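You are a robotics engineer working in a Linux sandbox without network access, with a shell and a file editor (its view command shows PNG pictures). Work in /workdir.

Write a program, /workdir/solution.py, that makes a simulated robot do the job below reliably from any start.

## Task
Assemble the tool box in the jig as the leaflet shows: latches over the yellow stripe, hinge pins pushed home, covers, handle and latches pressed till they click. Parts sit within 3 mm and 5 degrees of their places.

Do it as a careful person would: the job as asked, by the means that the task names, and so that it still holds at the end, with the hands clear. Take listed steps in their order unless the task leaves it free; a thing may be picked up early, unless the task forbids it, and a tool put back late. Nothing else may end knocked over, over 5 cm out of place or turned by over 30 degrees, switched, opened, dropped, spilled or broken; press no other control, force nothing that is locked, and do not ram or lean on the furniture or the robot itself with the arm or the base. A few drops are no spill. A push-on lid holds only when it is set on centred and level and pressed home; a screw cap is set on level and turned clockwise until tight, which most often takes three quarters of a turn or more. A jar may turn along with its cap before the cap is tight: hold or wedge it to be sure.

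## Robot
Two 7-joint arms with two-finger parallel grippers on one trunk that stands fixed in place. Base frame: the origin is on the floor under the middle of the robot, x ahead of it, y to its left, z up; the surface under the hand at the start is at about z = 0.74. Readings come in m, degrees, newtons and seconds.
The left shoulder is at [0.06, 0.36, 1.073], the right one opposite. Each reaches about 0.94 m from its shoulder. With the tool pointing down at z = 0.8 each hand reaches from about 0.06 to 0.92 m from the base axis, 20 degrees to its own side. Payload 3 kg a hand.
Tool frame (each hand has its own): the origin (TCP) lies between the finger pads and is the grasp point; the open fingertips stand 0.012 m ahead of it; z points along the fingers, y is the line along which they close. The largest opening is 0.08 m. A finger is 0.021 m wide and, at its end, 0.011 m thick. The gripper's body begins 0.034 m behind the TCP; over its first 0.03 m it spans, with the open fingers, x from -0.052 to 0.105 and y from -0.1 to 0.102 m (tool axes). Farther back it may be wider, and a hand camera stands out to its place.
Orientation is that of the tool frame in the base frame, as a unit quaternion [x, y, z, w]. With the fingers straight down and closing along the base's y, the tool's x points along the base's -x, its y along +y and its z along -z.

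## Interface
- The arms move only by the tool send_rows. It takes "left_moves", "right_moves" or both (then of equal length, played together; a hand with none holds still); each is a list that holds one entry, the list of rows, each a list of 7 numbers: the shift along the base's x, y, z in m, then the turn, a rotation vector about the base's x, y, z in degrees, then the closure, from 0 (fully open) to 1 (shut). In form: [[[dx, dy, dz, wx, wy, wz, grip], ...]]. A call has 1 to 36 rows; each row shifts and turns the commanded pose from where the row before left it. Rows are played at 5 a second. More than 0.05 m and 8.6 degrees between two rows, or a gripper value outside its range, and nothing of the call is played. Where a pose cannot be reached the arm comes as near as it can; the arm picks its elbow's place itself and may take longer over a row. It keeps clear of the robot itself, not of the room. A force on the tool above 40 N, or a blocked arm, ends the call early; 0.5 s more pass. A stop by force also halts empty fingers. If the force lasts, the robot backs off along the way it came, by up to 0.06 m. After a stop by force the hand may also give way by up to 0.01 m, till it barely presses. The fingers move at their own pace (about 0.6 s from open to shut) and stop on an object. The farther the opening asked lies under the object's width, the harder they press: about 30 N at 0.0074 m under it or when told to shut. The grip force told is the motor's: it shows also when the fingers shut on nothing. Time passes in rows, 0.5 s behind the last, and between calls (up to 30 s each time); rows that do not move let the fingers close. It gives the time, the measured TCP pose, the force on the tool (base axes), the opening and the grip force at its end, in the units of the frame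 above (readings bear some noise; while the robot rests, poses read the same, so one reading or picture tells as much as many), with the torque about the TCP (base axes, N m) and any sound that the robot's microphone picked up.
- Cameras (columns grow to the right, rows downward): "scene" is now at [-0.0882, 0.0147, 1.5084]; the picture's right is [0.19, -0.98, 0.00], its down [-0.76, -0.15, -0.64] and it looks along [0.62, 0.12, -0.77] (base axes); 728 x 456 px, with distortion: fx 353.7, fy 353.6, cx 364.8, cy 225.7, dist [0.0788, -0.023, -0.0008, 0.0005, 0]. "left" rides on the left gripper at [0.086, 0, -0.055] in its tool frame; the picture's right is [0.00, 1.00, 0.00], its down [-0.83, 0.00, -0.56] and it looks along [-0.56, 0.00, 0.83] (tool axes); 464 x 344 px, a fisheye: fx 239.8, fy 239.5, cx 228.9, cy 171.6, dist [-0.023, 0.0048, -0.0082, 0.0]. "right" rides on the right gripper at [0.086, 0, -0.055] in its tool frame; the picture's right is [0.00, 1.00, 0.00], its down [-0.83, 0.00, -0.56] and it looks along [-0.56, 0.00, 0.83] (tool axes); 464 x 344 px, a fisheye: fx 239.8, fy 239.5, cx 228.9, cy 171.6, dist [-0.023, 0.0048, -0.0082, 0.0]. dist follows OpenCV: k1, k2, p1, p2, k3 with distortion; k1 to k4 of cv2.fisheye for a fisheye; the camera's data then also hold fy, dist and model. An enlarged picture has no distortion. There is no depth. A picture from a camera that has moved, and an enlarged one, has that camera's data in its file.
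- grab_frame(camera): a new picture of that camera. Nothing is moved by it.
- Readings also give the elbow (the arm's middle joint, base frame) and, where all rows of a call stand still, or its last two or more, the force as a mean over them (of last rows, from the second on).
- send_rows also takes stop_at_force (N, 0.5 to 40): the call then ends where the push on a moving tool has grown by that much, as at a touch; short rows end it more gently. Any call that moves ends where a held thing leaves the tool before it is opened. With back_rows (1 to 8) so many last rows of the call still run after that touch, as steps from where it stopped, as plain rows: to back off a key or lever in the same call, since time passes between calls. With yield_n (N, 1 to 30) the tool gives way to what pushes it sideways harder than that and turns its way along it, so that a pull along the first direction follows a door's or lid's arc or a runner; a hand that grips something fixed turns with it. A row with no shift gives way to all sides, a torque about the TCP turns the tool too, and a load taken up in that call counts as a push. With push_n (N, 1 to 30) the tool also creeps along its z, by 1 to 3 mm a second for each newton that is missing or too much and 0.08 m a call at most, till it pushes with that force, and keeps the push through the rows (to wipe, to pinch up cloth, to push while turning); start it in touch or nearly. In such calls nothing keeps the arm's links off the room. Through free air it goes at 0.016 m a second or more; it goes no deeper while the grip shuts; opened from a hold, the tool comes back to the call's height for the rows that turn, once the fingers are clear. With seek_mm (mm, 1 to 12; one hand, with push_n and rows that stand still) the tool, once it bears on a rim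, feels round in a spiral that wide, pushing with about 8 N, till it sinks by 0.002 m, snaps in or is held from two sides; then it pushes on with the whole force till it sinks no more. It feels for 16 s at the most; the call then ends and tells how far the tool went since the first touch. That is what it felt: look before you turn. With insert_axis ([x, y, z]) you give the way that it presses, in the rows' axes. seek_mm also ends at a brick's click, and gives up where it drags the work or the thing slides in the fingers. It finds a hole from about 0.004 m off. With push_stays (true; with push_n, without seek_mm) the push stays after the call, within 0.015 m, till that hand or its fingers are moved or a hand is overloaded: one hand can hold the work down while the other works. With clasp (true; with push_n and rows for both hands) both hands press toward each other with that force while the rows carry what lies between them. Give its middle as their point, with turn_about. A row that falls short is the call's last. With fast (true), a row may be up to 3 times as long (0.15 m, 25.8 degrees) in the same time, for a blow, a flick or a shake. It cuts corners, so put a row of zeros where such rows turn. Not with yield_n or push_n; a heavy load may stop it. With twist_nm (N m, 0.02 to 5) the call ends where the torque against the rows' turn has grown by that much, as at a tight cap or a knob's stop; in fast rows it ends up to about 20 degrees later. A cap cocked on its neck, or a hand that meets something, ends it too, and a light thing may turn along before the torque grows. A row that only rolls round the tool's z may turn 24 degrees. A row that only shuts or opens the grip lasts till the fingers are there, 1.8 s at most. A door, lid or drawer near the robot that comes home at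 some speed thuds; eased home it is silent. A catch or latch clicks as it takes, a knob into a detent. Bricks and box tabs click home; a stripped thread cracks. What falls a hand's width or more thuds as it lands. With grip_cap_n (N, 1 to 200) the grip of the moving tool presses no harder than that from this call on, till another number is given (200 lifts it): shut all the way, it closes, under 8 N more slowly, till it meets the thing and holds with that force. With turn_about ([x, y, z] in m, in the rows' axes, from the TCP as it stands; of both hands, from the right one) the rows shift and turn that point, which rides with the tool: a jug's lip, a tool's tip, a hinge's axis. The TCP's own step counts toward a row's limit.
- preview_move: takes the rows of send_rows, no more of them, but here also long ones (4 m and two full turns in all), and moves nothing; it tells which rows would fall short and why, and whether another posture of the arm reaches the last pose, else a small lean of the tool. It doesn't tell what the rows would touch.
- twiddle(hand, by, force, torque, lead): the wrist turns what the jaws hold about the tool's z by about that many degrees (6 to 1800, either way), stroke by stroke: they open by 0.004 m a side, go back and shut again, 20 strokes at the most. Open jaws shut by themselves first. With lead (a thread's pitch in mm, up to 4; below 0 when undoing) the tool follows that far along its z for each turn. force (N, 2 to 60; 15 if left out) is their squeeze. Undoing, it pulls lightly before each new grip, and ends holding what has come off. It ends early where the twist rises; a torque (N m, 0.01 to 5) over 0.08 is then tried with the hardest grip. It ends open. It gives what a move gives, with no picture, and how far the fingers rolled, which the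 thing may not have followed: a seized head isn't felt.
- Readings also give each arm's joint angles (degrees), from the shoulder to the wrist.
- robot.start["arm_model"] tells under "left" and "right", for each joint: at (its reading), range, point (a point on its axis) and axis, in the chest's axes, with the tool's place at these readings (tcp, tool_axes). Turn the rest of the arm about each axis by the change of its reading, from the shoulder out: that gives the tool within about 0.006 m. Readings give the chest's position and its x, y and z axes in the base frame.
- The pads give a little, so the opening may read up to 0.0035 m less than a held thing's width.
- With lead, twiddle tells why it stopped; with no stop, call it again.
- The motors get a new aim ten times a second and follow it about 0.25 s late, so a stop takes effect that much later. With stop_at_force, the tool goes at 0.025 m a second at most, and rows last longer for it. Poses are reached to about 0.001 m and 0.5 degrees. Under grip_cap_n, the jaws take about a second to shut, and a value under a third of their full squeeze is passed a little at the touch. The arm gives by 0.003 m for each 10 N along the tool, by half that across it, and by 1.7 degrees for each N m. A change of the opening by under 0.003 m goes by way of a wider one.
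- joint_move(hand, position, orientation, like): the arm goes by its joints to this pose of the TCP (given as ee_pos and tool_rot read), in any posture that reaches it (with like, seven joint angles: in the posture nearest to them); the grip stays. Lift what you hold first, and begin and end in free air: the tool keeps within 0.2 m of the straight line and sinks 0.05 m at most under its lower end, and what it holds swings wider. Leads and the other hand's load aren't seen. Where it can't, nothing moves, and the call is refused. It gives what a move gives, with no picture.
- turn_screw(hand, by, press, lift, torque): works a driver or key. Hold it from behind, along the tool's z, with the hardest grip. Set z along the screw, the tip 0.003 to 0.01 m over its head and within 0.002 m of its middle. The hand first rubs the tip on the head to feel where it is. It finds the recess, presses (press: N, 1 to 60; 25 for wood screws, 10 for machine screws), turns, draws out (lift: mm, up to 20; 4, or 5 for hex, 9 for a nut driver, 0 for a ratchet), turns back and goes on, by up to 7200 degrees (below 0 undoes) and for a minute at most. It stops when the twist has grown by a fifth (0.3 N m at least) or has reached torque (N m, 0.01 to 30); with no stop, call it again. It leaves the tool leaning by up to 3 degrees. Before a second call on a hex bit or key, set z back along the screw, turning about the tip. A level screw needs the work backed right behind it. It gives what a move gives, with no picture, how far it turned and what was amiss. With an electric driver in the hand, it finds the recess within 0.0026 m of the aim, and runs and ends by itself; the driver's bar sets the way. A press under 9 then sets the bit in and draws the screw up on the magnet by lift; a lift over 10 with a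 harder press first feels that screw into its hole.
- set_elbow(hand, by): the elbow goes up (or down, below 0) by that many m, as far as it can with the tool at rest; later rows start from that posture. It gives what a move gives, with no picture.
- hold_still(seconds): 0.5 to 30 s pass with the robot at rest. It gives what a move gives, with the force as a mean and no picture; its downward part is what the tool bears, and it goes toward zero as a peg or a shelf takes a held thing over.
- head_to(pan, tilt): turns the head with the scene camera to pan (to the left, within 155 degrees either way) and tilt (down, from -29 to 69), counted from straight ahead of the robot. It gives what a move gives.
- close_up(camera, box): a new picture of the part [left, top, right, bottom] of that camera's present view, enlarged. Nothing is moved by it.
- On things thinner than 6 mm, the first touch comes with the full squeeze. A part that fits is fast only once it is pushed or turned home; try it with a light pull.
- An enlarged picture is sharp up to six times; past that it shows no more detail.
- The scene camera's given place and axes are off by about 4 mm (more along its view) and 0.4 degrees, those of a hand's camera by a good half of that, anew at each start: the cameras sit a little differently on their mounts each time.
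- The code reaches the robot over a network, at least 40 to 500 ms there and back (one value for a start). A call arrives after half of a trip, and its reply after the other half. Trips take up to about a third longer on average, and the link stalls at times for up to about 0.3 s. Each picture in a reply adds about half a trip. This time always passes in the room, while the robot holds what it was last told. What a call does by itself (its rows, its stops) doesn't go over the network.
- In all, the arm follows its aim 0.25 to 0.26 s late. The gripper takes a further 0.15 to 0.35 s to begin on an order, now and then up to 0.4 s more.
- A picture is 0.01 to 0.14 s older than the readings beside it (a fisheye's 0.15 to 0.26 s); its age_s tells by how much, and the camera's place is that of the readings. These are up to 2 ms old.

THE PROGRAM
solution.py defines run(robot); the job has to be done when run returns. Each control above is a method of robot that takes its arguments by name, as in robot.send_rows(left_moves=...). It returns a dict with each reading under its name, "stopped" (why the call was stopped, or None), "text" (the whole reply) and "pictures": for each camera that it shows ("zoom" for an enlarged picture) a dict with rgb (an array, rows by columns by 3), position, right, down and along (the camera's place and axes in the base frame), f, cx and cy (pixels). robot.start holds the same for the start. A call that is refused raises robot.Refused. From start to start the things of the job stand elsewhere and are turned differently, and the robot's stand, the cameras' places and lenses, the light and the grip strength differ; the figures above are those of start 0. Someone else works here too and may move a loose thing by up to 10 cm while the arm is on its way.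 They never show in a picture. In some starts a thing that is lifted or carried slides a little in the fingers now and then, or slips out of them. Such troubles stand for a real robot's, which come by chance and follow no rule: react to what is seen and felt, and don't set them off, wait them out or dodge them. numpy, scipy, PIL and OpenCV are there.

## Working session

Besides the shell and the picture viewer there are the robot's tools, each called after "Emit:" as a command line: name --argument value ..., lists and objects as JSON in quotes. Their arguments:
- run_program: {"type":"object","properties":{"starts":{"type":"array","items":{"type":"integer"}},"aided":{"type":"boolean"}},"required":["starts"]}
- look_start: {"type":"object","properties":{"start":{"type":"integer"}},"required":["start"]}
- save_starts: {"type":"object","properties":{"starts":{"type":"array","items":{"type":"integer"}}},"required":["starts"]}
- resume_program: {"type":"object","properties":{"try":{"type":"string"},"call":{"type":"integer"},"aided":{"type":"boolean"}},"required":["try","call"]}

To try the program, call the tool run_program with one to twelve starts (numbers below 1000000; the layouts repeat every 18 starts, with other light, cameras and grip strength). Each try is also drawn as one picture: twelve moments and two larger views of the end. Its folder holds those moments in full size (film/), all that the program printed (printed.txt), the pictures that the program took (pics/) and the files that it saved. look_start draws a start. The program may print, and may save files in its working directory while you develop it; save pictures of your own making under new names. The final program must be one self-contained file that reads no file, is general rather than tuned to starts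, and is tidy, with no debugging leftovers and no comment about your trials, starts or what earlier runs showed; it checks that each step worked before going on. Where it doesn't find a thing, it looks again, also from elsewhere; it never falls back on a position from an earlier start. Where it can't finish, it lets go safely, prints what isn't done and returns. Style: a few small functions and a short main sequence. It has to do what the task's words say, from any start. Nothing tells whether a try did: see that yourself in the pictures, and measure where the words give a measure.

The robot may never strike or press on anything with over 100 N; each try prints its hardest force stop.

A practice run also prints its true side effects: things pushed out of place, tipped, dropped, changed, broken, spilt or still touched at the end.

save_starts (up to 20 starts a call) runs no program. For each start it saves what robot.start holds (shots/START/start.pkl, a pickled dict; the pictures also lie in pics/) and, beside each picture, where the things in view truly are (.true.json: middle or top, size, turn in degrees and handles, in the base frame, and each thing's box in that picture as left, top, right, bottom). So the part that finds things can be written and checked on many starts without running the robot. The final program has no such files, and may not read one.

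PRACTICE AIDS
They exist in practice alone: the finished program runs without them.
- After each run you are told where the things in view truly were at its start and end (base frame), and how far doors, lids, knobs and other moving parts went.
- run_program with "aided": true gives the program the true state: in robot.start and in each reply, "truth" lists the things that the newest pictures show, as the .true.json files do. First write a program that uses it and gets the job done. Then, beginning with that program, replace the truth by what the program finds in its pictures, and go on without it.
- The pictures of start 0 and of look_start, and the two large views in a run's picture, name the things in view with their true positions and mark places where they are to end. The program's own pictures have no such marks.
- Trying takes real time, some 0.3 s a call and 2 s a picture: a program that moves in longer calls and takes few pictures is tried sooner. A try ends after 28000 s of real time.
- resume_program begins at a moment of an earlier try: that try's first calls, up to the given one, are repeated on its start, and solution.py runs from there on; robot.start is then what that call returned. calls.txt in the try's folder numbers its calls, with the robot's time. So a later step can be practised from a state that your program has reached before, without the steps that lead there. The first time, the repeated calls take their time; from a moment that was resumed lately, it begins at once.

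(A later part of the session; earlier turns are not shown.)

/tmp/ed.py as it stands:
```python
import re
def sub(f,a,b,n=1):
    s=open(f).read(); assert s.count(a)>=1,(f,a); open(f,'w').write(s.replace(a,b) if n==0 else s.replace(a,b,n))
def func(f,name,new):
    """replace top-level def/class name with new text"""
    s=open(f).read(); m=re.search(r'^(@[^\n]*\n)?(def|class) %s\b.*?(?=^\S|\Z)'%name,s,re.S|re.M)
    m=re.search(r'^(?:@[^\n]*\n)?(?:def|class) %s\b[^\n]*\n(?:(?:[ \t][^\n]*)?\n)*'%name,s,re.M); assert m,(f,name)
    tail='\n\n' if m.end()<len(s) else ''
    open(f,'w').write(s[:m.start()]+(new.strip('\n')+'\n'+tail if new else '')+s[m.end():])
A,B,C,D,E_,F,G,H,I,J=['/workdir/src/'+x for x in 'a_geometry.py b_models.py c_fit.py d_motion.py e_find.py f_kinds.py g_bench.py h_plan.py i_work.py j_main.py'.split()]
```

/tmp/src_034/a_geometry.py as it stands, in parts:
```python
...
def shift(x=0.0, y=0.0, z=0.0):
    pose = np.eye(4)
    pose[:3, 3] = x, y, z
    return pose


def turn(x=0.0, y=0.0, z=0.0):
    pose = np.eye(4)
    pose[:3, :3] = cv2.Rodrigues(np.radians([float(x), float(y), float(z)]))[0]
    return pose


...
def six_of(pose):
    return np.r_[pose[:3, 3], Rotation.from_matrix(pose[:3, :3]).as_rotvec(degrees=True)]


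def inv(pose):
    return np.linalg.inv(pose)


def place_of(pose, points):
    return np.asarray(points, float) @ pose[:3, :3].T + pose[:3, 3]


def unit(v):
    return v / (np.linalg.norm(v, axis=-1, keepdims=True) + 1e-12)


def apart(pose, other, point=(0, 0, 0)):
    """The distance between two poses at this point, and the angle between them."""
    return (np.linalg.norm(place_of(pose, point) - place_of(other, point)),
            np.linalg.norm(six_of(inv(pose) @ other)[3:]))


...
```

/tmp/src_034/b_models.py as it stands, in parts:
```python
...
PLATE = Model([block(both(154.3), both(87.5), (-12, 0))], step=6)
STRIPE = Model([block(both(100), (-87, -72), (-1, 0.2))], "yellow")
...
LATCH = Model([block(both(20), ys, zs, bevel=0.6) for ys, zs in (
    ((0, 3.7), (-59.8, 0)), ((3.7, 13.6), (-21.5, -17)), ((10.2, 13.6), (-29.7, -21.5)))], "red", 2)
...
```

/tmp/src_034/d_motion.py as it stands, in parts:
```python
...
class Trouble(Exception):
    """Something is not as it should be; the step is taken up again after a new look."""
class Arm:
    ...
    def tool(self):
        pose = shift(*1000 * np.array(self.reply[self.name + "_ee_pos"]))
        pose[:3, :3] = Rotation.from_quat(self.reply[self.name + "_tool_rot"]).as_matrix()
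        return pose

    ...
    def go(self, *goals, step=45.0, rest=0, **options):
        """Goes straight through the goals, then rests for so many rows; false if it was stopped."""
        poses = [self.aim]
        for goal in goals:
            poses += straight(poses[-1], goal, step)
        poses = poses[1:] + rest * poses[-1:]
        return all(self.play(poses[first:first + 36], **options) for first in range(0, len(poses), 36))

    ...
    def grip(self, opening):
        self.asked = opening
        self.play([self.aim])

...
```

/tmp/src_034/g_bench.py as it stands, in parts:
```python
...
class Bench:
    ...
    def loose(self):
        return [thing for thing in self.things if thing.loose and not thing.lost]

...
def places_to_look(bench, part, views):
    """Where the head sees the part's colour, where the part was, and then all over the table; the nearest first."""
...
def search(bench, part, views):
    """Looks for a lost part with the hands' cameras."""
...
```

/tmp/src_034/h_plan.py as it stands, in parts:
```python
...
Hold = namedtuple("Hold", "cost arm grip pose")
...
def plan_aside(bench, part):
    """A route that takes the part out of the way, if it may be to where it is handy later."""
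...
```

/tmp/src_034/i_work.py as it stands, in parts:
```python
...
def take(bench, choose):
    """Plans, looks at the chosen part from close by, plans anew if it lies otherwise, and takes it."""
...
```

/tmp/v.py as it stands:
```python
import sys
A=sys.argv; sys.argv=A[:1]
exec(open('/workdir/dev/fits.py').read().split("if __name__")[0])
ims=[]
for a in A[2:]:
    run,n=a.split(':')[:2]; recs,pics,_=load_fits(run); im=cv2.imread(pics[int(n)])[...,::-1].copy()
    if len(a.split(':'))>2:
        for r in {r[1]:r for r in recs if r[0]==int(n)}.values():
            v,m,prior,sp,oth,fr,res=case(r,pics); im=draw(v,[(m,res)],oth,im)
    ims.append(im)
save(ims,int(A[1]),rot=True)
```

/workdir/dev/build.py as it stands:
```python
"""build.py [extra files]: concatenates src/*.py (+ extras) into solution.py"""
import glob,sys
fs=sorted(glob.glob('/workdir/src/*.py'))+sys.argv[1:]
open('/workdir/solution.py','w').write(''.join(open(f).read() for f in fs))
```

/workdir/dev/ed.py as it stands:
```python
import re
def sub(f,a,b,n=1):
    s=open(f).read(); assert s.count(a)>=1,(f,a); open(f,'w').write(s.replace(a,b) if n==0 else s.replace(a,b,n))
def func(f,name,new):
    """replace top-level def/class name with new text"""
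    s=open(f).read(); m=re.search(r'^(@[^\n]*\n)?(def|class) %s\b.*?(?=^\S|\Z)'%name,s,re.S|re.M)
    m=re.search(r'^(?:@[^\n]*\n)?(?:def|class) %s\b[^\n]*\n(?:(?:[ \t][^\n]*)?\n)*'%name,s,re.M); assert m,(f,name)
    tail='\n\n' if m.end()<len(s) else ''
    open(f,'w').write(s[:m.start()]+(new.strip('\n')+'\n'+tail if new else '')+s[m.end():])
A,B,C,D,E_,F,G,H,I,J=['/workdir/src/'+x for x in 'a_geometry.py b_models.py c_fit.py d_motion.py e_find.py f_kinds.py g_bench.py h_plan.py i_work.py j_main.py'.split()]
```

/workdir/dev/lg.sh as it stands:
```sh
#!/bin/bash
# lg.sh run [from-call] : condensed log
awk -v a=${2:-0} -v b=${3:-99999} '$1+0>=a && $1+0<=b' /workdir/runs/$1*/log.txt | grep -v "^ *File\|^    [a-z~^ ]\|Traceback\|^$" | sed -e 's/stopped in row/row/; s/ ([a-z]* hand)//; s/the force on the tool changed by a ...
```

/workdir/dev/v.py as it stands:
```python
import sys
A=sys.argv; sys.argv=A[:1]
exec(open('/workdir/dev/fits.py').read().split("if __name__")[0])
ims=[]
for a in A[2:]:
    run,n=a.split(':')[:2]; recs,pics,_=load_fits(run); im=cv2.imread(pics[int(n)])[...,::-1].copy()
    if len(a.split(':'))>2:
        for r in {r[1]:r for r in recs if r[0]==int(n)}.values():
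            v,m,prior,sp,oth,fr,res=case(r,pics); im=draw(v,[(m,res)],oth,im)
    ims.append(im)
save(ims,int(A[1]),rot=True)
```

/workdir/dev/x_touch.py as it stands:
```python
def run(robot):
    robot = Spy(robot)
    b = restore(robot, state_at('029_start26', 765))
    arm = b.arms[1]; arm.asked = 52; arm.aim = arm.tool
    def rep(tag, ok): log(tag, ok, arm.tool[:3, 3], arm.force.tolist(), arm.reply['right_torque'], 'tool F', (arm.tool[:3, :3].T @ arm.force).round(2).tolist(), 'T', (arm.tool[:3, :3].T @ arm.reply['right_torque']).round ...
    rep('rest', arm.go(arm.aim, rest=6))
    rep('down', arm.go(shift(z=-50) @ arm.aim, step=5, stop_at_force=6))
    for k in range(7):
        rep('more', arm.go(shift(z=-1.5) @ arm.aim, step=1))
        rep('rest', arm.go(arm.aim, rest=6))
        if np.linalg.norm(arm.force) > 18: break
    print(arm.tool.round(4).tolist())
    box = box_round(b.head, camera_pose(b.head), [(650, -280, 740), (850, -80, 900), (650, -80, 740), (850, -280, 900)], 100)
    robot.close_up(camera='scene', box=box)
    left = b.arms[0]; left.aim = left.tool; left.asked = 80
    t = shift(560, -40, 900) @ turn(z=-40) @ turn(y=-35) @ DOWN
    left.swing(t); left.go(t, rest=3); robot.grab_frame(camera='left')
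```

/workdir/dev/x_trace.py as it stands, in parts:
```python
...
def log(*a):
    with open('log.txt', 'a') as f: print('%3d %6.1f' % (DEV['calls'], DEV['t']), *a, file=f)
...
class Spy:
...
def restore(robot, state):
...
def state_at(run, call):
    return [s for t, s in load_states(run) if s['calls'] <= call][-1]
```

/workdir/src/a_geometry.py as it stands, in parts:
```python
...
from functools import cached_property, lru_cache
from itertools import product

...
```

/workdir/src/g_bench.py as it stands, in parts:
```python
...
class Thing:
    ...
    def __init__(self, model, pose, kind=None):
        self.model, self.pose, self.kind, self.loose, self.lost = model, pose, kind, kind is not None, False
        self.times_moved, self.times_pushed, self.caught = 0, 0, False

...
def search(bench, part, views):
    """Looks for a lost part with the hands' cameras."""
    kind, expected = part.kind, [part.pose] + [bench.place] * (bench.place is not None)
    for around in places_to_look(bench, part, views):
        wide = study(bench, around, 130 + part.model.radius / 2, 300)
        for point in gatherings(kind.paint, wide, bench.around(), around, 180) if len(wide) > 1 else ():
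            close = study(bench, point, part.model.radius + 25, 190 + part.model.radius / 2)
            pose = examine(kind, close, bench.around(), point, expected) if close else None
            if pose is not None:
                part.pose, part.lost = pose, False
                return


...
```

```bash
cd /workdir && python - <<'E'
import glob,re,pickle,numpy as np
exec(open('/workdir/dev/lib.py').read())
for d in sorted(glob.glob('runs/03[24]_*')):
    L=open(d+'/log.txt').read().split('\n')
    jx=float(re.search(r'\)\] \[([\d.]+),',[l for l in L if 'calibrated' in l][0]).group(1))
    held=[];cur=None
    for l in L:
        w=l.split()
        if len(w)<3 or not w[0].isdigit(): continue
        if w[2]=='pick': nm=w[3].split('@')[0]; arm=l.split('Hold(')[1][0]; cur=[nm,arm,int(w[0])+3,None]
        if cur and (w[2]=='let' or 'slipped' in l): cur[3]=int(w[0]); held.append(cur+['slipped' in l]); cur=None
    A={int(l.split()[0]):l for l in open(d+'/all.txt')}
    out=[]
    for nm,arm,a,b,sl in held:
        P=[(n,np.array(A[n].split('[')[1].split(']')[0].split(),float),float(A[n].split()[1])) for n in range(a,b+1) if n in A and A[n].split()[2]==arm]
        if not P: continue
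        x0=P[0][1][0]-jx; m=min(P,key=lambda p:p[1][0])
        if m[1][0]-jx<min(-240,x0-20): out.append('%s:%d x%d z%d'%(nm,m[0],m[1][0]-jx,m[1][2]-740))
        if sl and nm!='LATCH': out.append('SLIP-%s +%.0fs x%d z%d'%(nm,P[-1][2]-P[0][2],P[-1][1][0]-jx,P[-1][1][2]-740))
    print(d[-11:],int(jx),'; '.join(out))
E
```

```text
032_start19 765 PIN:292 x-260 z141; PIN:324 x-262 z148; LATCH:507 x-391 z222
032_start22 614 PIN:310 x-261 z41; PIN:340 x-260 z141; LATCH:507 x-258 z47
032_start23 665 PIN:318 x-262 z144; PIN:355 x-263 z145
032_start25 615 SLIP-red +5s x-44 z177; PIN:326 x-261 z42; PIN:356 x-261 z41
032_start29 615 PIN:332 x-260 z143; PIN:364 x-261 z147
032_start30 615 PIN:311 x-259 z44; PIN:343 x-260 z47
032_start46 764 PIN:395 x-264 z147; PIN:426 x-259 z45
032_start50 714 PIN:633 x-259 z42; PIN:663 x-261 z146
034_start54 615 PIN:354 x-259 z45; PIN:386 x-260 z41
034_start56 614 PIN:447 x-261 z144; PIN:476 x-260 z41
034_start57 714 SLIP-red +3s x-119 z176; PIN:459 x-259 z144; PIN:490 x-262 z146; SLIP-COVER +3s x-175 z166
034_start60 665 PIN:381 x-260 z41; PIN:410 x-261 z40
034_start62 764 SLIP-HANDLE +5s x-82 z151; SLIP-yellow +6s x22 z176; SLIP-red +6s x-38 z187; PIN:547 x-261 z140; PIN:578 x-261 z146
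034_start63 715 PIN:406 x-259 z143; PIN:438 x-262 z145
034_start64 765 PIN:450 x-264 z144; PIN:479 x-260 z45
034_start67 715 PIN:376 x-260 z146; PIN:406 x-261 z147
034_start68 715 SLIP-BODY +7s x-63 z107; SLIP-red +5s x24 z177; PIN:821 x-260 z41; PIN:851 x-263 z38
034_start69 664 PIN:418 x-261 z142; PIN:447 x-260 z41; LATCH:650 x-302 z187
034_start70 715 PIN:383 x-259 z45; PIN:416 x-259 z45
034_start71 665 SLIP-red +6s x6 z175; SLIP-red +5s x-42 z193; PIN:464 x-262 z41; PIN:502 x-260 z45; SLIP-HANDLE +6s x0 z188; HANDLE:677 x-325 z257; SLIP-HANDLE +9s x-175 z249
```

```bash
cd /workdir && W=170 dev/lg.sh 034_start68 165 545 | grep -v " fit \|study\|search\|=== " | head -70
```

```text
167 312.6 closed 11.1 of 12.7 F [0 0.1 0.9]
168 314.3 set_down Hold(right c5.5 w13 at [659 -506 761] spin 90 lean [32 0] post [-20 45 0 98 37 54 -137])
174 324.6 ! right row 9: TOUCH [] at [659 -507.8 761.2] F [0.6, -0.8, 1.0] w 11.1
174 324.6 let go [449.6 -33.2 -11.7 -0.3 -127.4 -127] F [0.6 -0.8 1]
176 327.3 set_aside LATCH@[808 -165 758]
180 339.0 pick LATCH@[808 -165 758] Hold(right c15.1 w13 at [815 -167 771] spin -76 lean [14 2] post [11 67 0 56 17 56 78])
183 346.6 closed 11.3 of 12.7 F [2.5 1.1 -0.4]
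184 348.6 ! right row 5: TOUCH [] at [814.7 -166.4 770.5] F [1.5, -0.4, 1.0] w 11.3
196 386.4 ! right row 2: the force on the tool passed its limit at 40 N (the readings are from after the stop) [] at [823.3 -166.3 780.9] F [-0.6, -0.9, 1.1] w 0.0
196 386.4 TROUBLE the latch has slipped out of the fingers
230 434.1 examined latch [222, 226, 230] [822.3 -162.1 762.2] (array([813.1, -164 , 759.5]), [-0.03, 1.0, 0.06], 103) real 10
230 434.1 set_aside LATCH@[813 -164 759]
242 466.0 pick LATCH@[813 -164 759] Hold(right c13.3 w13 at [819 -162 770] spin 103 lean [-1 -4] post [14 66 0 58 -2 51 -87])
245 474.0 closed 11.3 of 12.7 F [-2.9 -0.3 0.4]
248 482.1 ! right row 2: the force on the tool passed its limit at 40 N (the readings are from after the stop) [] at [819.9 -161.3 771.1] F [-12.6, -3.5, 6.1] w 11.8
249 483.5 ! right row 4: the force on the tool passed its limit at 40 N (the readings are from after the stop) [] at [820.6 -160.7 775.7] F [-29.7, -6.6, 13.6] w 12.6
250 485.4 ! right row 2: the force on the tool passed its limit at 40 N (the readings are from after the stop) [] at [819.5 -160.8 779.1] F [-1.3, 0.3, 1.1] w 0.2
250 485.4 TROUBLE the latch has slipped out of the fingers
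251 486.6 ! left row 3: the force on the tool passed its limit at 40 N (the readings are from after the stop) [] at [379.4 540.1 1158.9] F [0.0, 0.6, -0.3] w 79.8
284 534.0 examined latch [276, 280, 284] [820.3 -162.1 762.1] (array([811.5, -164.1, 758.9]), [-0.04, 1.0, 0.05], 105) real 7
284 534.0 set_aside LATCH@[812 -164 759]
288 551.4 pick LATCH@[811 -164 759] Hold(right c16.9 w13 at [818 -165 772] spin 105 lean [14 1] post [11 67 0 56 17 55 -103])
291 558.8 closed 11.3 of 12.7 F [0.7 0 0.5]
297 577.2 ! right row 3: the force on the tool passed its limit at 40 N (the readings are from after the stop) [] at [821.1 -164.4 779.1] F [4.4, 0.4, 2.6] w 12.4
298 581.6 TROUBLE the latch has slipped out of the fingers
335 632.4 examined latch [327, 331, 335] [822 -161.3 761.9] (array([813 , -163.5, 758.8]), [-0.04, 1.0, 0.08], 106) real 7
335 632.4 set_aside LATCH@[813 -163 759]
339 648.8 pick LATCH@[813 -164 759] Hold(right c20.2 w13 at [819 -165 772] spin -73 lean [14 -0] post [11 66 0 57 17 53 74])
342 655.7 closed 10.9 of 12.7 F [1.2 1.2 0.4]
345 664.2 ! right row 3: the force on the tool passed its limit at 40 N (the readings are from after the stop) [] at [821.4 -164.9 776.9] F [-2.8, -2.2, 3.2] w 12.0
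346 665.6 ! right row 1: the force on the tool passed its limit at 40 N (the readings are from after the stop) [] at [821.3 -165.4 781] F [-1.1, -0.3, 2.1] w 0.0
346 665.6 TROUBLE the latch has slipped out of the fingers
379 710.5 examined latch [371, 375, 379] [822.6 -160.8 761.9] (array([813.3, -163.3, 759.3]), [-0.04, 1.0, 0.08], 107) real 18
379 710.5 set_aside LATCH@[813 -163 759]
383 727.5 pick LATCH@[814 -163 759] Hold(right c26.1 w13 at [819 -161 770] spin -72 lean [-1 -5] post [15 65 0 61 -2 48 89])
386 734.2 ! right row 1: the force on the tool passed its limit at 40 N (the readings are from after the stop) [] at [819.3 -161.8 769.1] F [1.2, 0.0, 0.0] w 11.4
386 734.2 closed 11.4 of 12.7 F [1.2 0 0]
388 740.5 ! right row 7: the force on the tool passed its limit at 40 N (the readings are from after the stop) [] at [820 -161.3 775.9] F [1.6, 1.3, 0.9] w 11.9
389 742.0 ! right row 2: the force on the tool passed its limit at 40 N (the readings are from after the stop) [] at [818.9 -160.7 779.2] F [-0.9, -0.2, 1.9] w 0.1
389 742.0 TROUBLE the latch has slipped out of the fingers
390 742.7 ! left row 1: the force on the tool passed its limit at 40 N (the readings are from after the stop) [] at [380.1 540.4 1150.4] F [0.2, 0.3, 0.0] w 79.8
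391 744.3 ! right row 2: the force on the tool passed its limit at 40 N (the readings are from after the stop) [] at [818.8 -160.7 778.6] F [0.4, 0.2, -0.2] w 0.1
422 786.0 examined latch [414, 418, 422] [821.7 -159.8 762.4] (array([812.9, -162.8, 758.9]), [-0.04, 1.0, 0.07], 111) real 7
422 786.0 set_aside LATCH@[813 -163 759]
426 801.8 pick LATCH@[813 -163 759] Hold(right c24.4 w13 at [819 -164 772] spin 111 lean [14 1] post [11 68 0 55 17 56 -109])
429 808.4 closed 11.0 of 12.7 F [1 -1.7 0.3]
432 817.3 ! right row 6: the force on the tool passed its limit at 40 N (the readings are from after the stop) [] at [821.2 -163.8 776.6] F [-8.7, -3.0, 5.5] w 11.7
433 821.3 TROUBLE the latch has slipped out of the fingers
469 870.5 examined latch [461, 465, 469] [822.1 -159 762.6] (array([813.3, -162.5, 759.7]), [-0.04, 1.0, 0.07], 111) real 8
469 870.5 set_aside LATCH@[813 -162 760]
473 888.3 pick LATCH@[813 -163 759] Hold(right c23.6 w13 at [817 -157 772] spin 110 lean [-16 -10] post [18 65 0 60 -23 50 -78])
477 896.3 ! right row 1: the force on the tool passed its limit at 40 N (the readings are from after the stop) [] at [817.4 -157.1 772.4] F [0.6, -0.4, 0.5] w 11.3
477 896.3 closed 11.3 of 12.7 F [0.6 -0.4 0.5]
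479 904.0 ! right row 14: the force on the tool passed its limit at 40 N (the readings are from after the stop) [] at [818 -155.4 777.8] F [4.2, 3.1, 1.8] w 12.3
480 905.8 ! right row 3: the force on the tool passed its limit at 40 N (the readings are from after the stop) [] at [819.3 -153.1 779.9] F [0.2, 1.2, 0.2] w 0.1
480 905.8 TROUBLE the latch has slipped out of the fingers
481 907.0 ! left row 1: the force on the tool passed its limit at 40 N (the readings are from after the stop) [] at [380.1 540.2 1130] F [-0.8, 0.5, 0.8] w 79.8
482 908.8 ! right ['heard: thud'] at [816.8 -154.4 799.7] F [0.0, 0.7, -0.2] w 0.1
514 948.8 examined latch [506, 510, 514] [827.1 -155.3 761.4] (array([834.5, -151 , 754]), [-0.01, 0.98, -0.22], 120) real 21
514 948.8 set_aside LATCH@[835 -151 754]
518 973.4 pick LATCH@[835 -151 754] Hold(right c5.8 w40 at [833 -152 764] spin 30 lean [5 -10] post [14 66 0 62 4 40 -18])
521 982.6 closed 39.2 of 40 F [-0.5 -0.7 -0.5]
523 985.5 set_down Hold(right c0.8 w40 at [711 -578 756] spin 60 lean [21 -12] post [-22 50 0 91 37 40 -111])
528 994.5 ! right row 8: TOUCH [] at [710.2 -578.1 758.4] F [0.6, 0.3, 0.2] w 39.2
528 994.5 let go [498.5 11.8 -11.6 52.2 -90.7 -90.5] F [0.6 0.3 0.2]
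537 1010.6 pick BODY@[729 303 784] Hold(left c0.5 w2 at [661 301 800] spin -88 lean [0 0] post [5 33 0 114 0 31 -82])
540 1018.0 closed 2.7 of 2.5 F [1.1 0.3 1.2]
541 1019.7 insert Hold(left c0.0 w2 at [652 -50 812] spin -89 lean [0 0] post [34 49 0 83 0 47 -55]) JIG@[715 -50 761] [0 0 0 0 0 0]
544 1024.7 TROUBLE the body has slipped out of the fingers
545 1025.6 ! left row 1: the held thing left the tool [] at [651.6 -49.1 847.4] F [0.3, 0.2, 0.3] w 0.1
```

View /workdir/runs/034_start71/pics/000_scene.png

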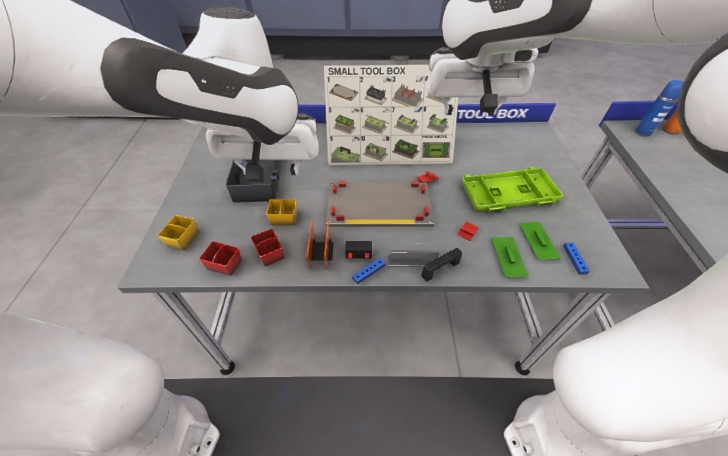

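```bash
cd /workdir && python - <<'E'
exec(open('/workdir/dev/ed.py').read())
sub(A,"from itertools import product","from itertools import islice, product")
sub(G,"self.times_moved, self.times_pushed, self.caught = 0, 0, False","self.times_moved, self.times_pushed, self.times_missed, self.caught = 0, 0, 0, False")
sub(G,'''    """Looks for a lost part with the hands' cameras."""''','''    """Looks for a lost part with the hands' cameras: all over the table, once more nearby, and then no more."""''')
sub(G,"    for around in places_to_look(bench, part, views):","    for around in islice(places_to_look(bench, part, views), (None, 3, 0)[min(part.times_missed, 2)]):")
sub(G,'''                part.pose, part.lost = pose, False
                return
''','''                part.pose, part.lost, part.times_missed = pose, False, 0
                return
    part.times_missed += 1
''')
E
awk '($1+0>=183 && $1+0<=196)||($1+0>=245 && $1+0<=250)||($1+0>=291 && $1+0<=298)||($1+0>=477 && $1+0<=480)' runs/034_start68/all.txt | sed 's/  */ /g' | cut -d']' -f1-3 | cut -c1-75; grep -n "=== assemble" runs/034_start68/log.txt | head -3; awk '$1+0>=185 && $1+0<=202' runs/032_start50/all.txt | head -0
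```

```text
183 346.6 r 1 [ 814.8 -166.4 770.4] [2.5, 1.1, -0.4] 11.3 [12 67 0 56 18 56
184 348.6 r 5 20 [ 814.7 -166.4 770.5] [1.5, -0.4, 1.0] 11.3 [12 67 -1 56 1
185 352.3 r 15 [ 815.4 -166. 770.5] [-20.0, -4.3, 3.5] 11.4 [12 68 -1 54 17
186 355.6 r 13 [ 816.1 -165.9 770.5] [-21.4, -4.2, 5.6] 11.4 [12 68 -1 54 1
187 358.9 r 13 [ 816.7 -165.5 770.7] [-23.1, -4.0, 3.4] 11.4 [12 68 -1 53 1
188 362.3 r 13 [ 817.2 -165.4 770.8] [-21.6, -5.9, 0.9] 11.4 [12 69 -1 53 1
189 365.6 r 13 [ 817.5 -165.3 771. ] [-21.9, -4.2, 1.8] 11.5 [12 69 -1 53 1
190 368.9 r 13 [ 818. -165.2 771.1] [-21.3, -3.9, -1.3] 11.5 [12 69 -1 52 1
191 372.2 r 13 [ 819. -165.1 771.6] [-25.4, -6.5, 1.6] 11.5 [12 69 -1 51 17
192 375.5 r 13 [ 819.5 -165. 771.7] [-22.8, -6.3, 0.4] 11.5 [12 69 -1 51 17
193 378.8 r 13 [ 819.8 -164.9 772.2] [-20.4, -4.3, 1.1] 11.5 [12 69 -1 51 1
194 382.2 r 13 [ 820.6 -164.8 772. ] [-26.1, -5.4, 2.3] 11.6 [12 70 -1 50 1
195 385.5 r 13 [ 821.1 -164.8 772.2] [-22.1, -3.8, 1.9] 11.6 [12 70 -1 50 1
196 386.4 r 13 [ 823.3 -166.3 780.9] [-0.6, -0.9, 1.1] 0.0 [12 70 -1 49 17 
245 474.0 r 1 [ 818.9 -162.1 769.1] [-2.9, -0.3, 0.4] 11.3 [ 14 66 0 58 -3 
246 477.7 r 15 [ 819.4 -161.8 769.1] [-16.4, -5.0, 2.5] 11.4 [ 14 67 0 57 -
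247 481.1 r 13 [ 819.9 -161.6 769.3] [-21.1, -4.5, 4.3] 11.4 [ 14 67 0 56 -
248 482.1 r 13 [ 819.9 -161.3 771.1] [-12.6, -3.5, 6.1] 11.8 [ 14 67 0 57 -
249 483.5 r 14 [ 820.6 -160.7 775.7] [-29.7, -6.6, 13.6] 12.6 [ 14 66 0 56 
250 485.4 r 14 [ 819.5 -160.8 779.1] [-1.3, 0.3, 1.1] 0.2 [ 14 66 0 57 -3 5
291 558.8 r 1 [ 817.8 -165.4 771.7] [0.7, 0.0, 0.5] 11.3 [ 10 67 2 57 14 54
292 562.5 r 15 [ 818.7 -164.8 771.7] [-20.2, -5.1, 6.4] 11.3 [ 10 68 2 55 1
293 565.9 r 13 [ 819.1 -164.5 771.8] [-17.6, -7.5, 3.1] 11.3 [ 10 68 2 54 1
294 569.2 r 13 [ 819.5 -164.3 771.8] [-22.7, -6.0, 4.0] 11.4 [ 10 68 2 54 1
295 572.5 r 13 [ 820. -164.2 772. ] [-21.2, -5.2, 2.4] 11.4 [ 10 68 2 53 14
296 575.9 r 13 [ 820.7 -164. 772.3] [-22.9, -7.5, 2.9] 11.4 [ 10 69 2 53 13
297 577.2 r 13 [ 821.1 -164.4 779.1] [4.4, 0.4, 2.6] 12.4 [ 10 68 2 53 13 5
298 581.6 r 16 [ 828.2 -162.9 781.4] [0.1, -0.1, -0.3] 0.2 [ 10 70 2 48 13 
477 896.3 r 1 [ 817.4 -157.1 772.4] [0.6, -0.4, 0.5] 11.3 [ 17 65 1 61 -25 
478 900.0 r 15 [ 817.9 -157.1 772.4] [-13.9, -5.3, 4.2] 11.4 [ 17 65 1 60 -
479 904.0 r 14 [ 818. -155.4 777.8] [4.2, 3.1, 1.8] 12.3 [ 17 65 1 59 -24 5
480 905.8 r 16 [ 819.3 -153.1 779.9] [0.2, 1.2, 0.2] 0.1 [ 17 66 1 58 -24 5
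29:160  285.1 === assemble body [0. 0. 0.] real 589
50:230  434.1 === assemble body [0. 0. 0.] real 790
66:284  534.0 === assemble body [0. 0. 0.] real 897
```

```bash
cd /workdir && cat > dev/x_loose.py <<'E'


SENSE, PULL = 1, 12
def work_loose(bench, arm):
    part, start = arm.load, arm.tool
    points = np.vstack([place_of(inv(part.pose) @ thing.pose, thing.model.points) for thing in bench.things
                        if thing.kind is None and thing.model not in (PLATE, STRIPE)])
    gaps = part.model.gaps(points).min(1)
    snag = place_of(part.pose, points[gaps < gaps.min() + 1].mean(0))
    log('snag', snag, gaps.min())
    for _ in range(25):
        lever = (arm.tool[:3, 3] - snag) * (1, 1, 0)
        way = unit(lever); side = SENSE * np.cross(Z, way)
        swing = SENSE * np.degrees((17 + arm.force @ side) / 7 / np.linalg.norm(lever))
        goal = shift(*snag + way * (PULL + arm.force @ way) / 7) @ turn(z=swing) @ shift(*-snag) @ arm.aim
        arm.go(goal, step=2, rest=6)
        print('%.1f %.1f' % (arm.force @ way, arm.force @ side), (arm.tool - start)[:3, 3], '%.1f' % six_of(arm.tool @ inv(start))[5], '%.1f' % arm.opening, end=' | ')
        if np.linalg.norm((arm.tool - start)[:3, 3]) > 25: break
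    arm.go(arm.tool)
def run(robot):
    b = restore(Spy(robot), state_at('034_start68', 230))
    part = min([p for p in b.loose() if p.model is LATCH], key=lambda p: np.linalg.norm(p.middle - (813, -164, 759)))
    part.caught = True
    try:
        take(b, lambda: plan_aside(b, part)); print('FREE')
    except Trouble as e: print(e)
E
python dev/build.py dev/x_trace.py dev/x_loose.py
```

```text
(no output)
```

Emit:
resume_program --try "034_start68" --call 230

```text
start 68: the program ran to its end; ended at 466 s after 14 calls; force stops 2, the hardest at 40 N; side effects: tb latch1 is still touched; picture: runs/035_start68/film.png
truly, at the start (base frame, m): tool box body middle [0.729, 0.303, 0.784], turned -89.0 degrees; small box lid middle [0.819, -0.398, 0.756], turned -83.0 degrees; divider middle [0.538, 0.137, 0.772], turned -90.0 degrees; divider middle [0.538, 0.093, 0.772], turned -90.0 degrees; parts cup middle [0.567, 0.462, 0.769], turned 74.0 degrees; parts cup middle [0.492, 0.285, 0.769], turned -66.0 degrees; parts cup middle [0.589, 0.346, 0.769], turned -82.0 degrees; parts cup middle [0.595, 0.236, 0.769], turned -82.0 degrees; hinge pin middle [0.525, 0.032, 0.765], turned -90.0 degrees; bit holder middle [0.522, -0.283, 0.747], turned -47.0 degrees; hinge pin middle [0.525, -0.012, 0.765], turned -90.0 degrees; bit holder middle [0.464, -0.071, 0.747], turned -173.0 degrees; compartment cover middle [0.608, -0.39, 0.75], turned -102.0 degrees; clip latch middle [0.824, -0.082, 0.754], turned 45.0 degrees; compartment cover middle [0.519, -0.57, 0.75], turned 152.0 degrees; clip latch middle [0.808, -0.165, 0.758], turned 103.0 degrees
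truly, at the end (base frame, m): tool box body middle [0.729, 0.303, 0.784], turned -89.0 degrees; small box lid middle [0.819, -0.398, 0.756], turned -83.0 degrees; divider middle [0.538, 0.137, 0.772], turned -90.0 degrees; divider middle [0.538, 0.093, 0.772], turned -90.0 degrees; parts cup middle [0.567, 0.462, 0.769], turned 74.0 degrees; parts cup middle [0.492, 0.285, 0.769], turned -66.0 degrees; parts cup middle [0.589, 0.346, 0.769], turned -82.0 degrees; parts cup middle [0.595, 0.236, 0.769], turned -82.0 degrees; hinge pin middle [0.525, 0.032, 0.765], turned -90.0 degrees; bit holder middle [0.522, -0.283, 0.747], turned -47.0 degrees; hinge pin middle [0.525, -0.012, 0.765], turned -90.0 degrees; bit holder middle [0.464, -0.071, 0.747], turned -173.0 degrees; compartment cover middle [0.608, -0.39, 0.75], turned -102.0 degrees; clip latch middle [0.652, -0.5, 0.747], turned 90.0 degrees; clip latch middle [0.814, -0.159, 0.759], turned 114.0 degrees; short handle middle [0.55, -0.146, 0.765], turned -93.0 degrees
-6.0 -4.2 [ 0.3  0.8 -0.1] 4.3 12.0 | -10.1 -6.5 [0.4 2.  0. ] 7.6 12.8 | -9.1 -6.2 [0.5 3.1 0.1] 10.6 13.5 | -11.2 -8.6 [0.5 4.3 0.1] 13.3 14.1 | -12.3 -7.4 [0.6 5.3 0.1] 16.0 14.4 | -15.8 -8.9 [0.5 6.4 0. ] 18.4 15.0 | 244 the latch has slipped out of the fingers
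the latch has slipped out of the fingers
```

```bash
cd /workdir && python dev/v.py 3 034_start68:222 034_start68:226 034_start68:230 && python - <<'E'
import cv2
im=cv2.imread('/workdir/pics/m.png'); h=im.shape[0]; w=im.shape[1]//3
import numpy as np
cv2.imwrite('/workdir/pics/m.png',np.hstack([im[60:-60,k*w+60:(k+1)*w-60] for k in range(3)]))
E
```

```text
(no output)
```

View /workdir/pics/m.png

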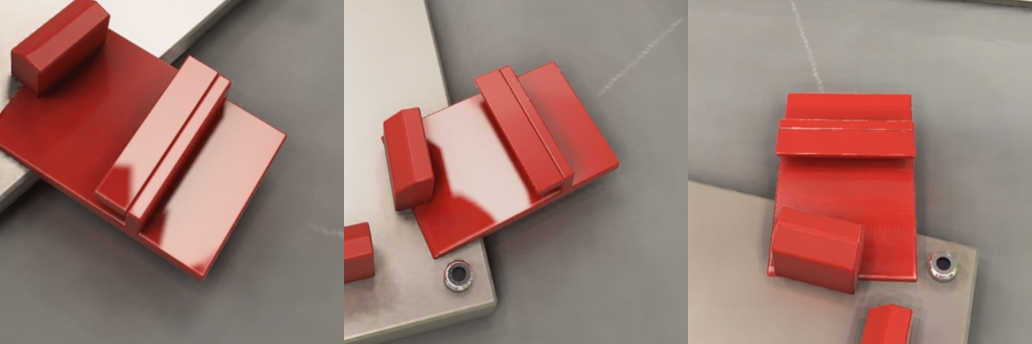

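```bash
cd /workdir && python - <<'E'
s=open('dev/x_loose.py').read()
a=s.index("        lever = (arm.tool"); b=s.index("        arm.go(goal, step=2")
s=s[:a]+'''        lever = (arm.tool[:3, 3] - snag) * (1, 1, 0)
        way = unit(lever); side = Z
        swing = np.degrees((22 + arm.force @ side) / 5 / np.linalg.norm(lever))
        goal = shift(*snag + way * (PULL + arm.force @ way) / 7) @ turn(*swing * np.cross(way, Z)) @ shift(*-snag) @ arm.aim
'''+s[b:]
s=s.replace("six_of(arm.tool @ inv(start))[5]","apart(arm.tool, start)[1]").replace("SENSE, PULL = 1, 12","SENSE, PULL = 1, 8")
open('dev/x_loose.py','w').write(s)
E
python dev/build.py dev/x_trace.py dev/x_loose.py; W=170 dev/lg.sh 032_start50 125 250 | grep -v " fit \|study\|search\|=== \|set_aside" | cut -c1-135 | tail -16
```

```text
136 238.5 closed 39.5 of 40 F [-1.8 -3.7 0.6]
137 240.2 set_down Hold(right c0.4 w40 at [648 -295 755] spin 119 lean [10 6] post [4 39 0 111 18 36 -131])
138 241.6 ! right row 2: the held thing left the tool [] at [809.8 -164.6 835.9] F [-0.7, -1.5, 1.6] w 0.0
138 241.6 TROUBLE the latch has slipped out of the fingers
171 286.6 examined latch [163, 167, 171] [817.3 -163.2 762.5] (array([807.7, -164.8, 759.4]), [-0.03, 1.0, 0.03], 103) real 8
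179 321.2 pick LATCH@[808 -166 759] Hold(right c14.8 w13 at [815 -167 772] spin -76 lean [14 2] post [11 66 0 57 17 55 78])
182 329.4 closed 11.2 of 12.7 F [2.8 1 0.2]
183 331.5 ! right row 5: TOUCH [] at [814.8 -166.8 771.7] F [1.8, 0.1, -0.5] w 11.2
195 370.7 ! right row 1: the held thing left the tool [] at [822.5 -166.1 780.8] F [0.7, -0.5, 0.9] w 0.1
195 370.7 TROUBLE the latch has slipped out of the fingers
232 421.1 examined latch [224, 228, 232] [822.9 -162 762.1] (array([812.7, -164 , 760.6]), [-0.03, 1.0, 0.08], 103) real 8
236 443.1 pick LATCH@[813 -164 760] Hold(right c9.5 w40 at [810 -165 768] spin -166 lean [2 -16] post [14 58 0 79 -4 26 -174])
239 450.9 closed 39.5 of 40 F [-0.5 -0.4 -0.5]
242 459.2 ! right row 3: the force on the tool passed its limit at 40 N (the readings are from after the stop) [] at [811.6 -160.9 777.
243 460.5 ! right row 3: the force on the tool passed its limit at 40 N (the readings are from after the stop) [] at [812.4 -164.5 775.
243 460.5 TROUBLE the latch has slipped out of the fingers
```

Emit:
resume_program --try "034_start68" --call 230

```text
start 68: the program ran to its end; ended at 460 s after 11 calls; force stops 0; side effects: none; picture: runs/036_start68/film.png
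truly, at the start (base frame, m): tool box body middle [0.729, 0.303, 0.784], turned -89.0 degrees; small box lid middle [0.819, -0.398, 0.756], turned -83.0 degrees; divider middle [0.538, 0.137, 0.772], turned -90.0 degrees; divider middle [0.538, 0.093, 0.772], turned -90.0 degrees; parts cup middle [0.567, 0.462, 0.769], turned 74.0 degrees; parts cup middle [0.492, 0.285, 0.769], turned -66.0 degrees; parts cup middle [0.589, 0.346, 0.769], turned -82.0 degrees; parts cup middle [0.595, 0.236, 0.769], turned -82.0 degrees; hinge pin middle [0.525, 0.032, 0.765], turned -90.0 degrees; bit holder middle [0.522, -0.283, 0.747], turned -47.0 degrees; hinge pin middle [0.525, -0.012, 0.765], turned -90.0 degrees; bit holder middle [0.464, -0.071, 0.747], turned -173.0 degrees; compartment cover middle [0.608, -0.39, 0.75], turned -102.0 degrees; clip latch middle [0.824, -0.082, 0.754], turned 45.0 degrees; compartment cover middle [0.519, -0.57, 0.75], turned 152.0 degrees; clip latch middle [0.808, -0.165, 0.758], turned 103.0 degrees
truly, at the end (base frame, m): tool box body middle [0.729, 0.303, 0.784], turned -89.0 degrees; small box lid middle [0.819, -0.398, 0.756], turned -83.0 degrees; divider middle [0.538, 0.137, 0.772], turned -90.0 degrees; divider middle [0.538, 0.093, 0.772], turned -90.0 degrees; parts cup middle [0.567, 0.462, 0.769], turned 74.0 degrees; parts cup middle [0.492, 0.285, 0.769], turned -66.0 degrees; parts cup middle [0.589, 0.346, 0.769], turned -82.0 degrees; parts cup middle [0.595, 0.236, 0.769], turned -82.0 degrees; hinge pin middle [0.525, 0.032, 0.765], turned -90.0 degrees; bit holder middle [0.522, -0.283, 0.747], turned -47.0 degrees; hinge pin middle [0.525, -0.012, 0.765], turned -90.0 degrees; bit holder middle [0.464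, -0.071, 0.747], turned -173.0 degrees; compartment cover middle [0.608, -0.39, 0.75], turned -102.0 degrees; clip latch middle [0.652, -0.5, 0.747], turned 90.0 degrees; compartment cover middle [0.519, -0.57, 0.75], turned 152.0 degrees; clip latch middle [0.813, -0.164, 0.759], turned 104.0 degrees
8.6 -7.5 [-1.4  0.2  0.6] 7.9 11.0 | 5.9 -9.6 [-2.5 -0.1  2.2] 13.5 11.0 | 7.1 -9.3 [-3.8 -0.1  3.7] 17.8 10.9 | 241 the latch has slipped out of the fingers
the latch has slipped out of the fingers
```

```bash
cd /workdir && python - <<'E'
s=open('dev/x_loose.py').read()
a=s.index("        lever = (arm.tool"); b=s.index("        arm.go(goal, step=2")
s=s[:a]+'''        way = unit(part.pose[:3, 2] * (1, 1, 0)); side = -np.cross(Z, way)
        goal = shift(*side * (20 + arm.force @ side) / 7 + way * (PULL + arm.force @ way) / 7) @ arm.aim
'''+s[b:]
s=s.replace("apart(arm.tool, start)[1]","six_of(arm.tool @ inv(start))[5]").replace("SENSE, PULL = 1, 8","SENSE, PULL = 1, 4").replace("range(25)","range(40)").replace("> 25: break","> 32: break").replace("        print('%.1f %.1f' %","        if _ % 3 == 0: print('%.1f %.1f' %")
open('dev/x_loose.py','w').write(s)
E
python dev/build.py dev/x_trace.py dev/x_loose.py
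```

```text
(no output)
```

Emit:
resume_program --try "034_start68" --call 230

```text
start 68: the program ran to its end; ended at 476 s after 19 calls; force stops 1, the hardest at 40 N; side effects: tb latch1 is still touched; picture: runs/037_start68/film.png
truly, at the start (base frame, m): tool box body middle [0.729, 0.303, 0.784], turned -89.0 degrees; small box lid middle [0.819, -0.398, 0.756], turned -83.0 degrees; divider middle [0.538, 0.137, 0.772], turned -90.0 degrees; divider middle [0.538, 0.093, 0.772], turned -90.0 degrees; parts cup middle [0.567, 0.462, 0.769], turned 74.0 degrees; parts cup middle [0.492, 0.285, 0.769], turned -66.0 degrees; parts cup middle [0.589, 0.346, 0.769], turned -82.0 degrees; parts cup middle [0.595, 0.236, 0.769], turned -82.0 degrees; hinge pin middle [0.525, 0.032, 0.765], turned -90.0 degrees; bit holder middle [0.522, -0.283, 0.747], turned -47.0 degrees; hinge pin middle [0.525, -0.012, 0.765], turned -90.0 degrees; bit holder middle [0.464, -0.071, 0.747], turned -173.0 degrees; compartment cover middle [0.608, -0.39, 0.75], turned -102.0 degrees; clip latch middle [0.824, -0.082, 0.754], turned 45.0 degrees; compartment cover middle [0.519, -0.57, 0.75], turned 152.0 degrees; clip latch middle [0.808, -0.165, 0.758], turned 103.0 degrees
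truly, at the end (base frame, m): tool box body middle [0.729, 0.303, 0.784], turned -89.0 degrees; small box lid middle [0.819, -0.398, 0.756], turned -83.0 degrees; divider middle [0.538, 0.137, 0.772], turned -90.0 degrees; divider middle [0.538, 0.093, 0.772], turned -90.0 degrees; parts cup middle [0.567, 0.462, 0.769], turned 74.0 degrees; parts cup middle [0.492, 0.285, 0.769], turned -66.0 degrees; parts cup middle [0.589, 0.346, 0.769], turned -82.0 degrees; parts cup middle [0.595, 0.236, 0.769], turned -82.0 degrees; hinge pin middle [0.525, 0.032, 0.765], turned -90.0 degrees; bit holder middle [0.522, -0.283, 0.747], turned -47.0 degrees; hinge pin middle [0.525, -0.012, 0.765], turned -90.0 degrees; bit holder middle [0.464, -0.071, 0.747], turned -173.0 degrees; compartment cover middle [0.608, -0.39, 0.75], turned -102.0 degrees; clip latch middle [0.652, -0.5, 0.747], turned 90.0 degrees; compartment cover middle [0.519, -0.57, 0.75], turned 152.0 degrees; clip latch middle [0.814, -0.167, 0.759], turned 102.0 degrees
-0.5 -5.2 [ 0.1 -0.1  0. ] 0.0 11.5 | -1.5 -12.4 [ 0.2 -0.8 -0.1] 0.2 11.5 | -6.0 -15.6 [ 0.6 -1.7 -0.1] 0.1 11.6 | -6.1 -15.7 [ 1.1 -2.6  0.2] -0.0 11.4 | 249 the latch has slipped out of the fingers
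the latch has slipped out of the fingers
```

```bash
cd /workdir && python - <<'E'
s=open('dev/x_loose.py').read()
a=s.index("        way = unit(part.pose"); b=s.index("        arm.go(goal, step=2")
s=s[:a]+'''        way = unit(part.pose[:3, 2] * (1, 1, 0)); side = -np.cross(Z, way)
        goal = shift(*way * (PULL + arm.force @ way) / 7) @ arm.aim
'''+s[b:]
s=s.replace("SENSE, PULL = 1, 4","SENSE, PULL = 1, 25").replace("> 32: break","> 18: break").replace("_ % 3 == 0","_ % 2 == 0")
s=s.replace("    for _ in range(40):","    arm.load = None; arm.grip(arm.gripped.width + 8)\n    for _ in range(40):")
s=s.replace("    arm.go(arm.tool)\n","    arm.go(arm.tool); arm.go(shift(z=30) @ arm.aim); raise Trouble('done')\n")
open('dev/x_loose.py','w').write(s)
E
python dev/build.py dev/x_trace.py dev/x_loose.py
```

```text
(no output)
```

Emit:
resume_program --try "034_start68" --call 230

```text
start 68: the program ran to its end; ended at 476 s after 19 calls; force stops 0; side effects: none; picture: runs/038_start68/film.png
truly, at the start (base frame, m): tool box body middle [0.729, 0.303, 0.784], turned -89.0 degrees; small box lid middle [0.819, -0.398, 0.756], turned -83.0 degrees; divider middle [0.538, 0.137, 0.772], turned -90.0 degrees; divider middle [0.538, 0.093, 0.772], turned -90.0 degrees; parts cup middle [0.567, 0.462, 0.769], turned 74.0 degrees; parts cup middle [0.492, 0.285, 0.769], turned -66.0 degrees; parts cup middle [0.589, 0.346, 0.769], turned -82.0 degrees; parts cup middle [0.595, 0.236, 0.769], turned -82.0 degrees; hinge pin middle [0.525, 0.032, 0.765], turned -90.0 degrees; bit holder middle [0.522, -0.283, 0.747], turned -47.0 degrees; hinge pin middle [0.525, -0.012, 0.765], turned -90.0 degrees; bit holder middle [0.464, -0.071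, 0.747], turned -173.0 degrees; compartment cover middle [0.608, -0.39, 0.75], turned -102.0 degrees; clip latch middle [0.824, -0.082, 0.754], turned 45.0 degrees; compartment cover middle [0.519, -0.57, 0.75], turned 152.0 degrees; clip latch middle [0.808, -0.165, 0.758], turned 103.0 degrees
truly, at the end (base frame, m): tool box body middle [0.729, 0.303, 0.784], turned -89.0 degrees; small box lid middle [0.819, -0.398, 0.756], turned -83.0 degrees; divider middle [0.538, 0.137, 0.772], turned -90.0 degrees; divider middle [0.538, 0.093, 0.772], turned -90.0 degrees; parts cup middle [0.567, 0.462, 0.769], turned 74.0 degrees; parts cup middle [0.492, 0.285, 0.769], turned -66.0 degrees; parts cup middle [0.589, 0.346, 0.769], turned -82.0 degrees; parts cup middle [0.595, 0.236, 0.769], turned -82.0 degrees; hinge pin middle [0.525, 0.032, 0.765], turned -90.0 degrees; bit holder middle [0.522, -0.283, 0.747], turned -47.0 degrees; hinge pin middle [0.525, -0.012, 0.765], turned -90.0 degrees; bit holder middle [0.464, -0.071, 0.747], turned -173.0 degrees; compartment cover middle [0.608, -0.39, 0.75], turned -102.0 degrees; clip latch middle [0.652, -0.5, 0.747], turned 90.0 degrees; compartment cover middle [0.519, -0.57, 0.75], turned 152.0 degrees; clip latch middle [0.829, -0.163, 0.753], turned 97.0 degrees
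-0.7 0.2 [2.4 0.5 1. ] -0.0 20.1 | -10.8 0.6 [5.5 2.1 1.2] 0.1 22.9 | -19.6 -0.4 [7.4 2.7 1. ] 0.0 25.0 | -0.6 0.3 [10.3  3.1  3.8] 0.3 20.2 | -0.5 -0.3 [17.4  5.   3.4] 0.3 20.2 | 249 done
done
```

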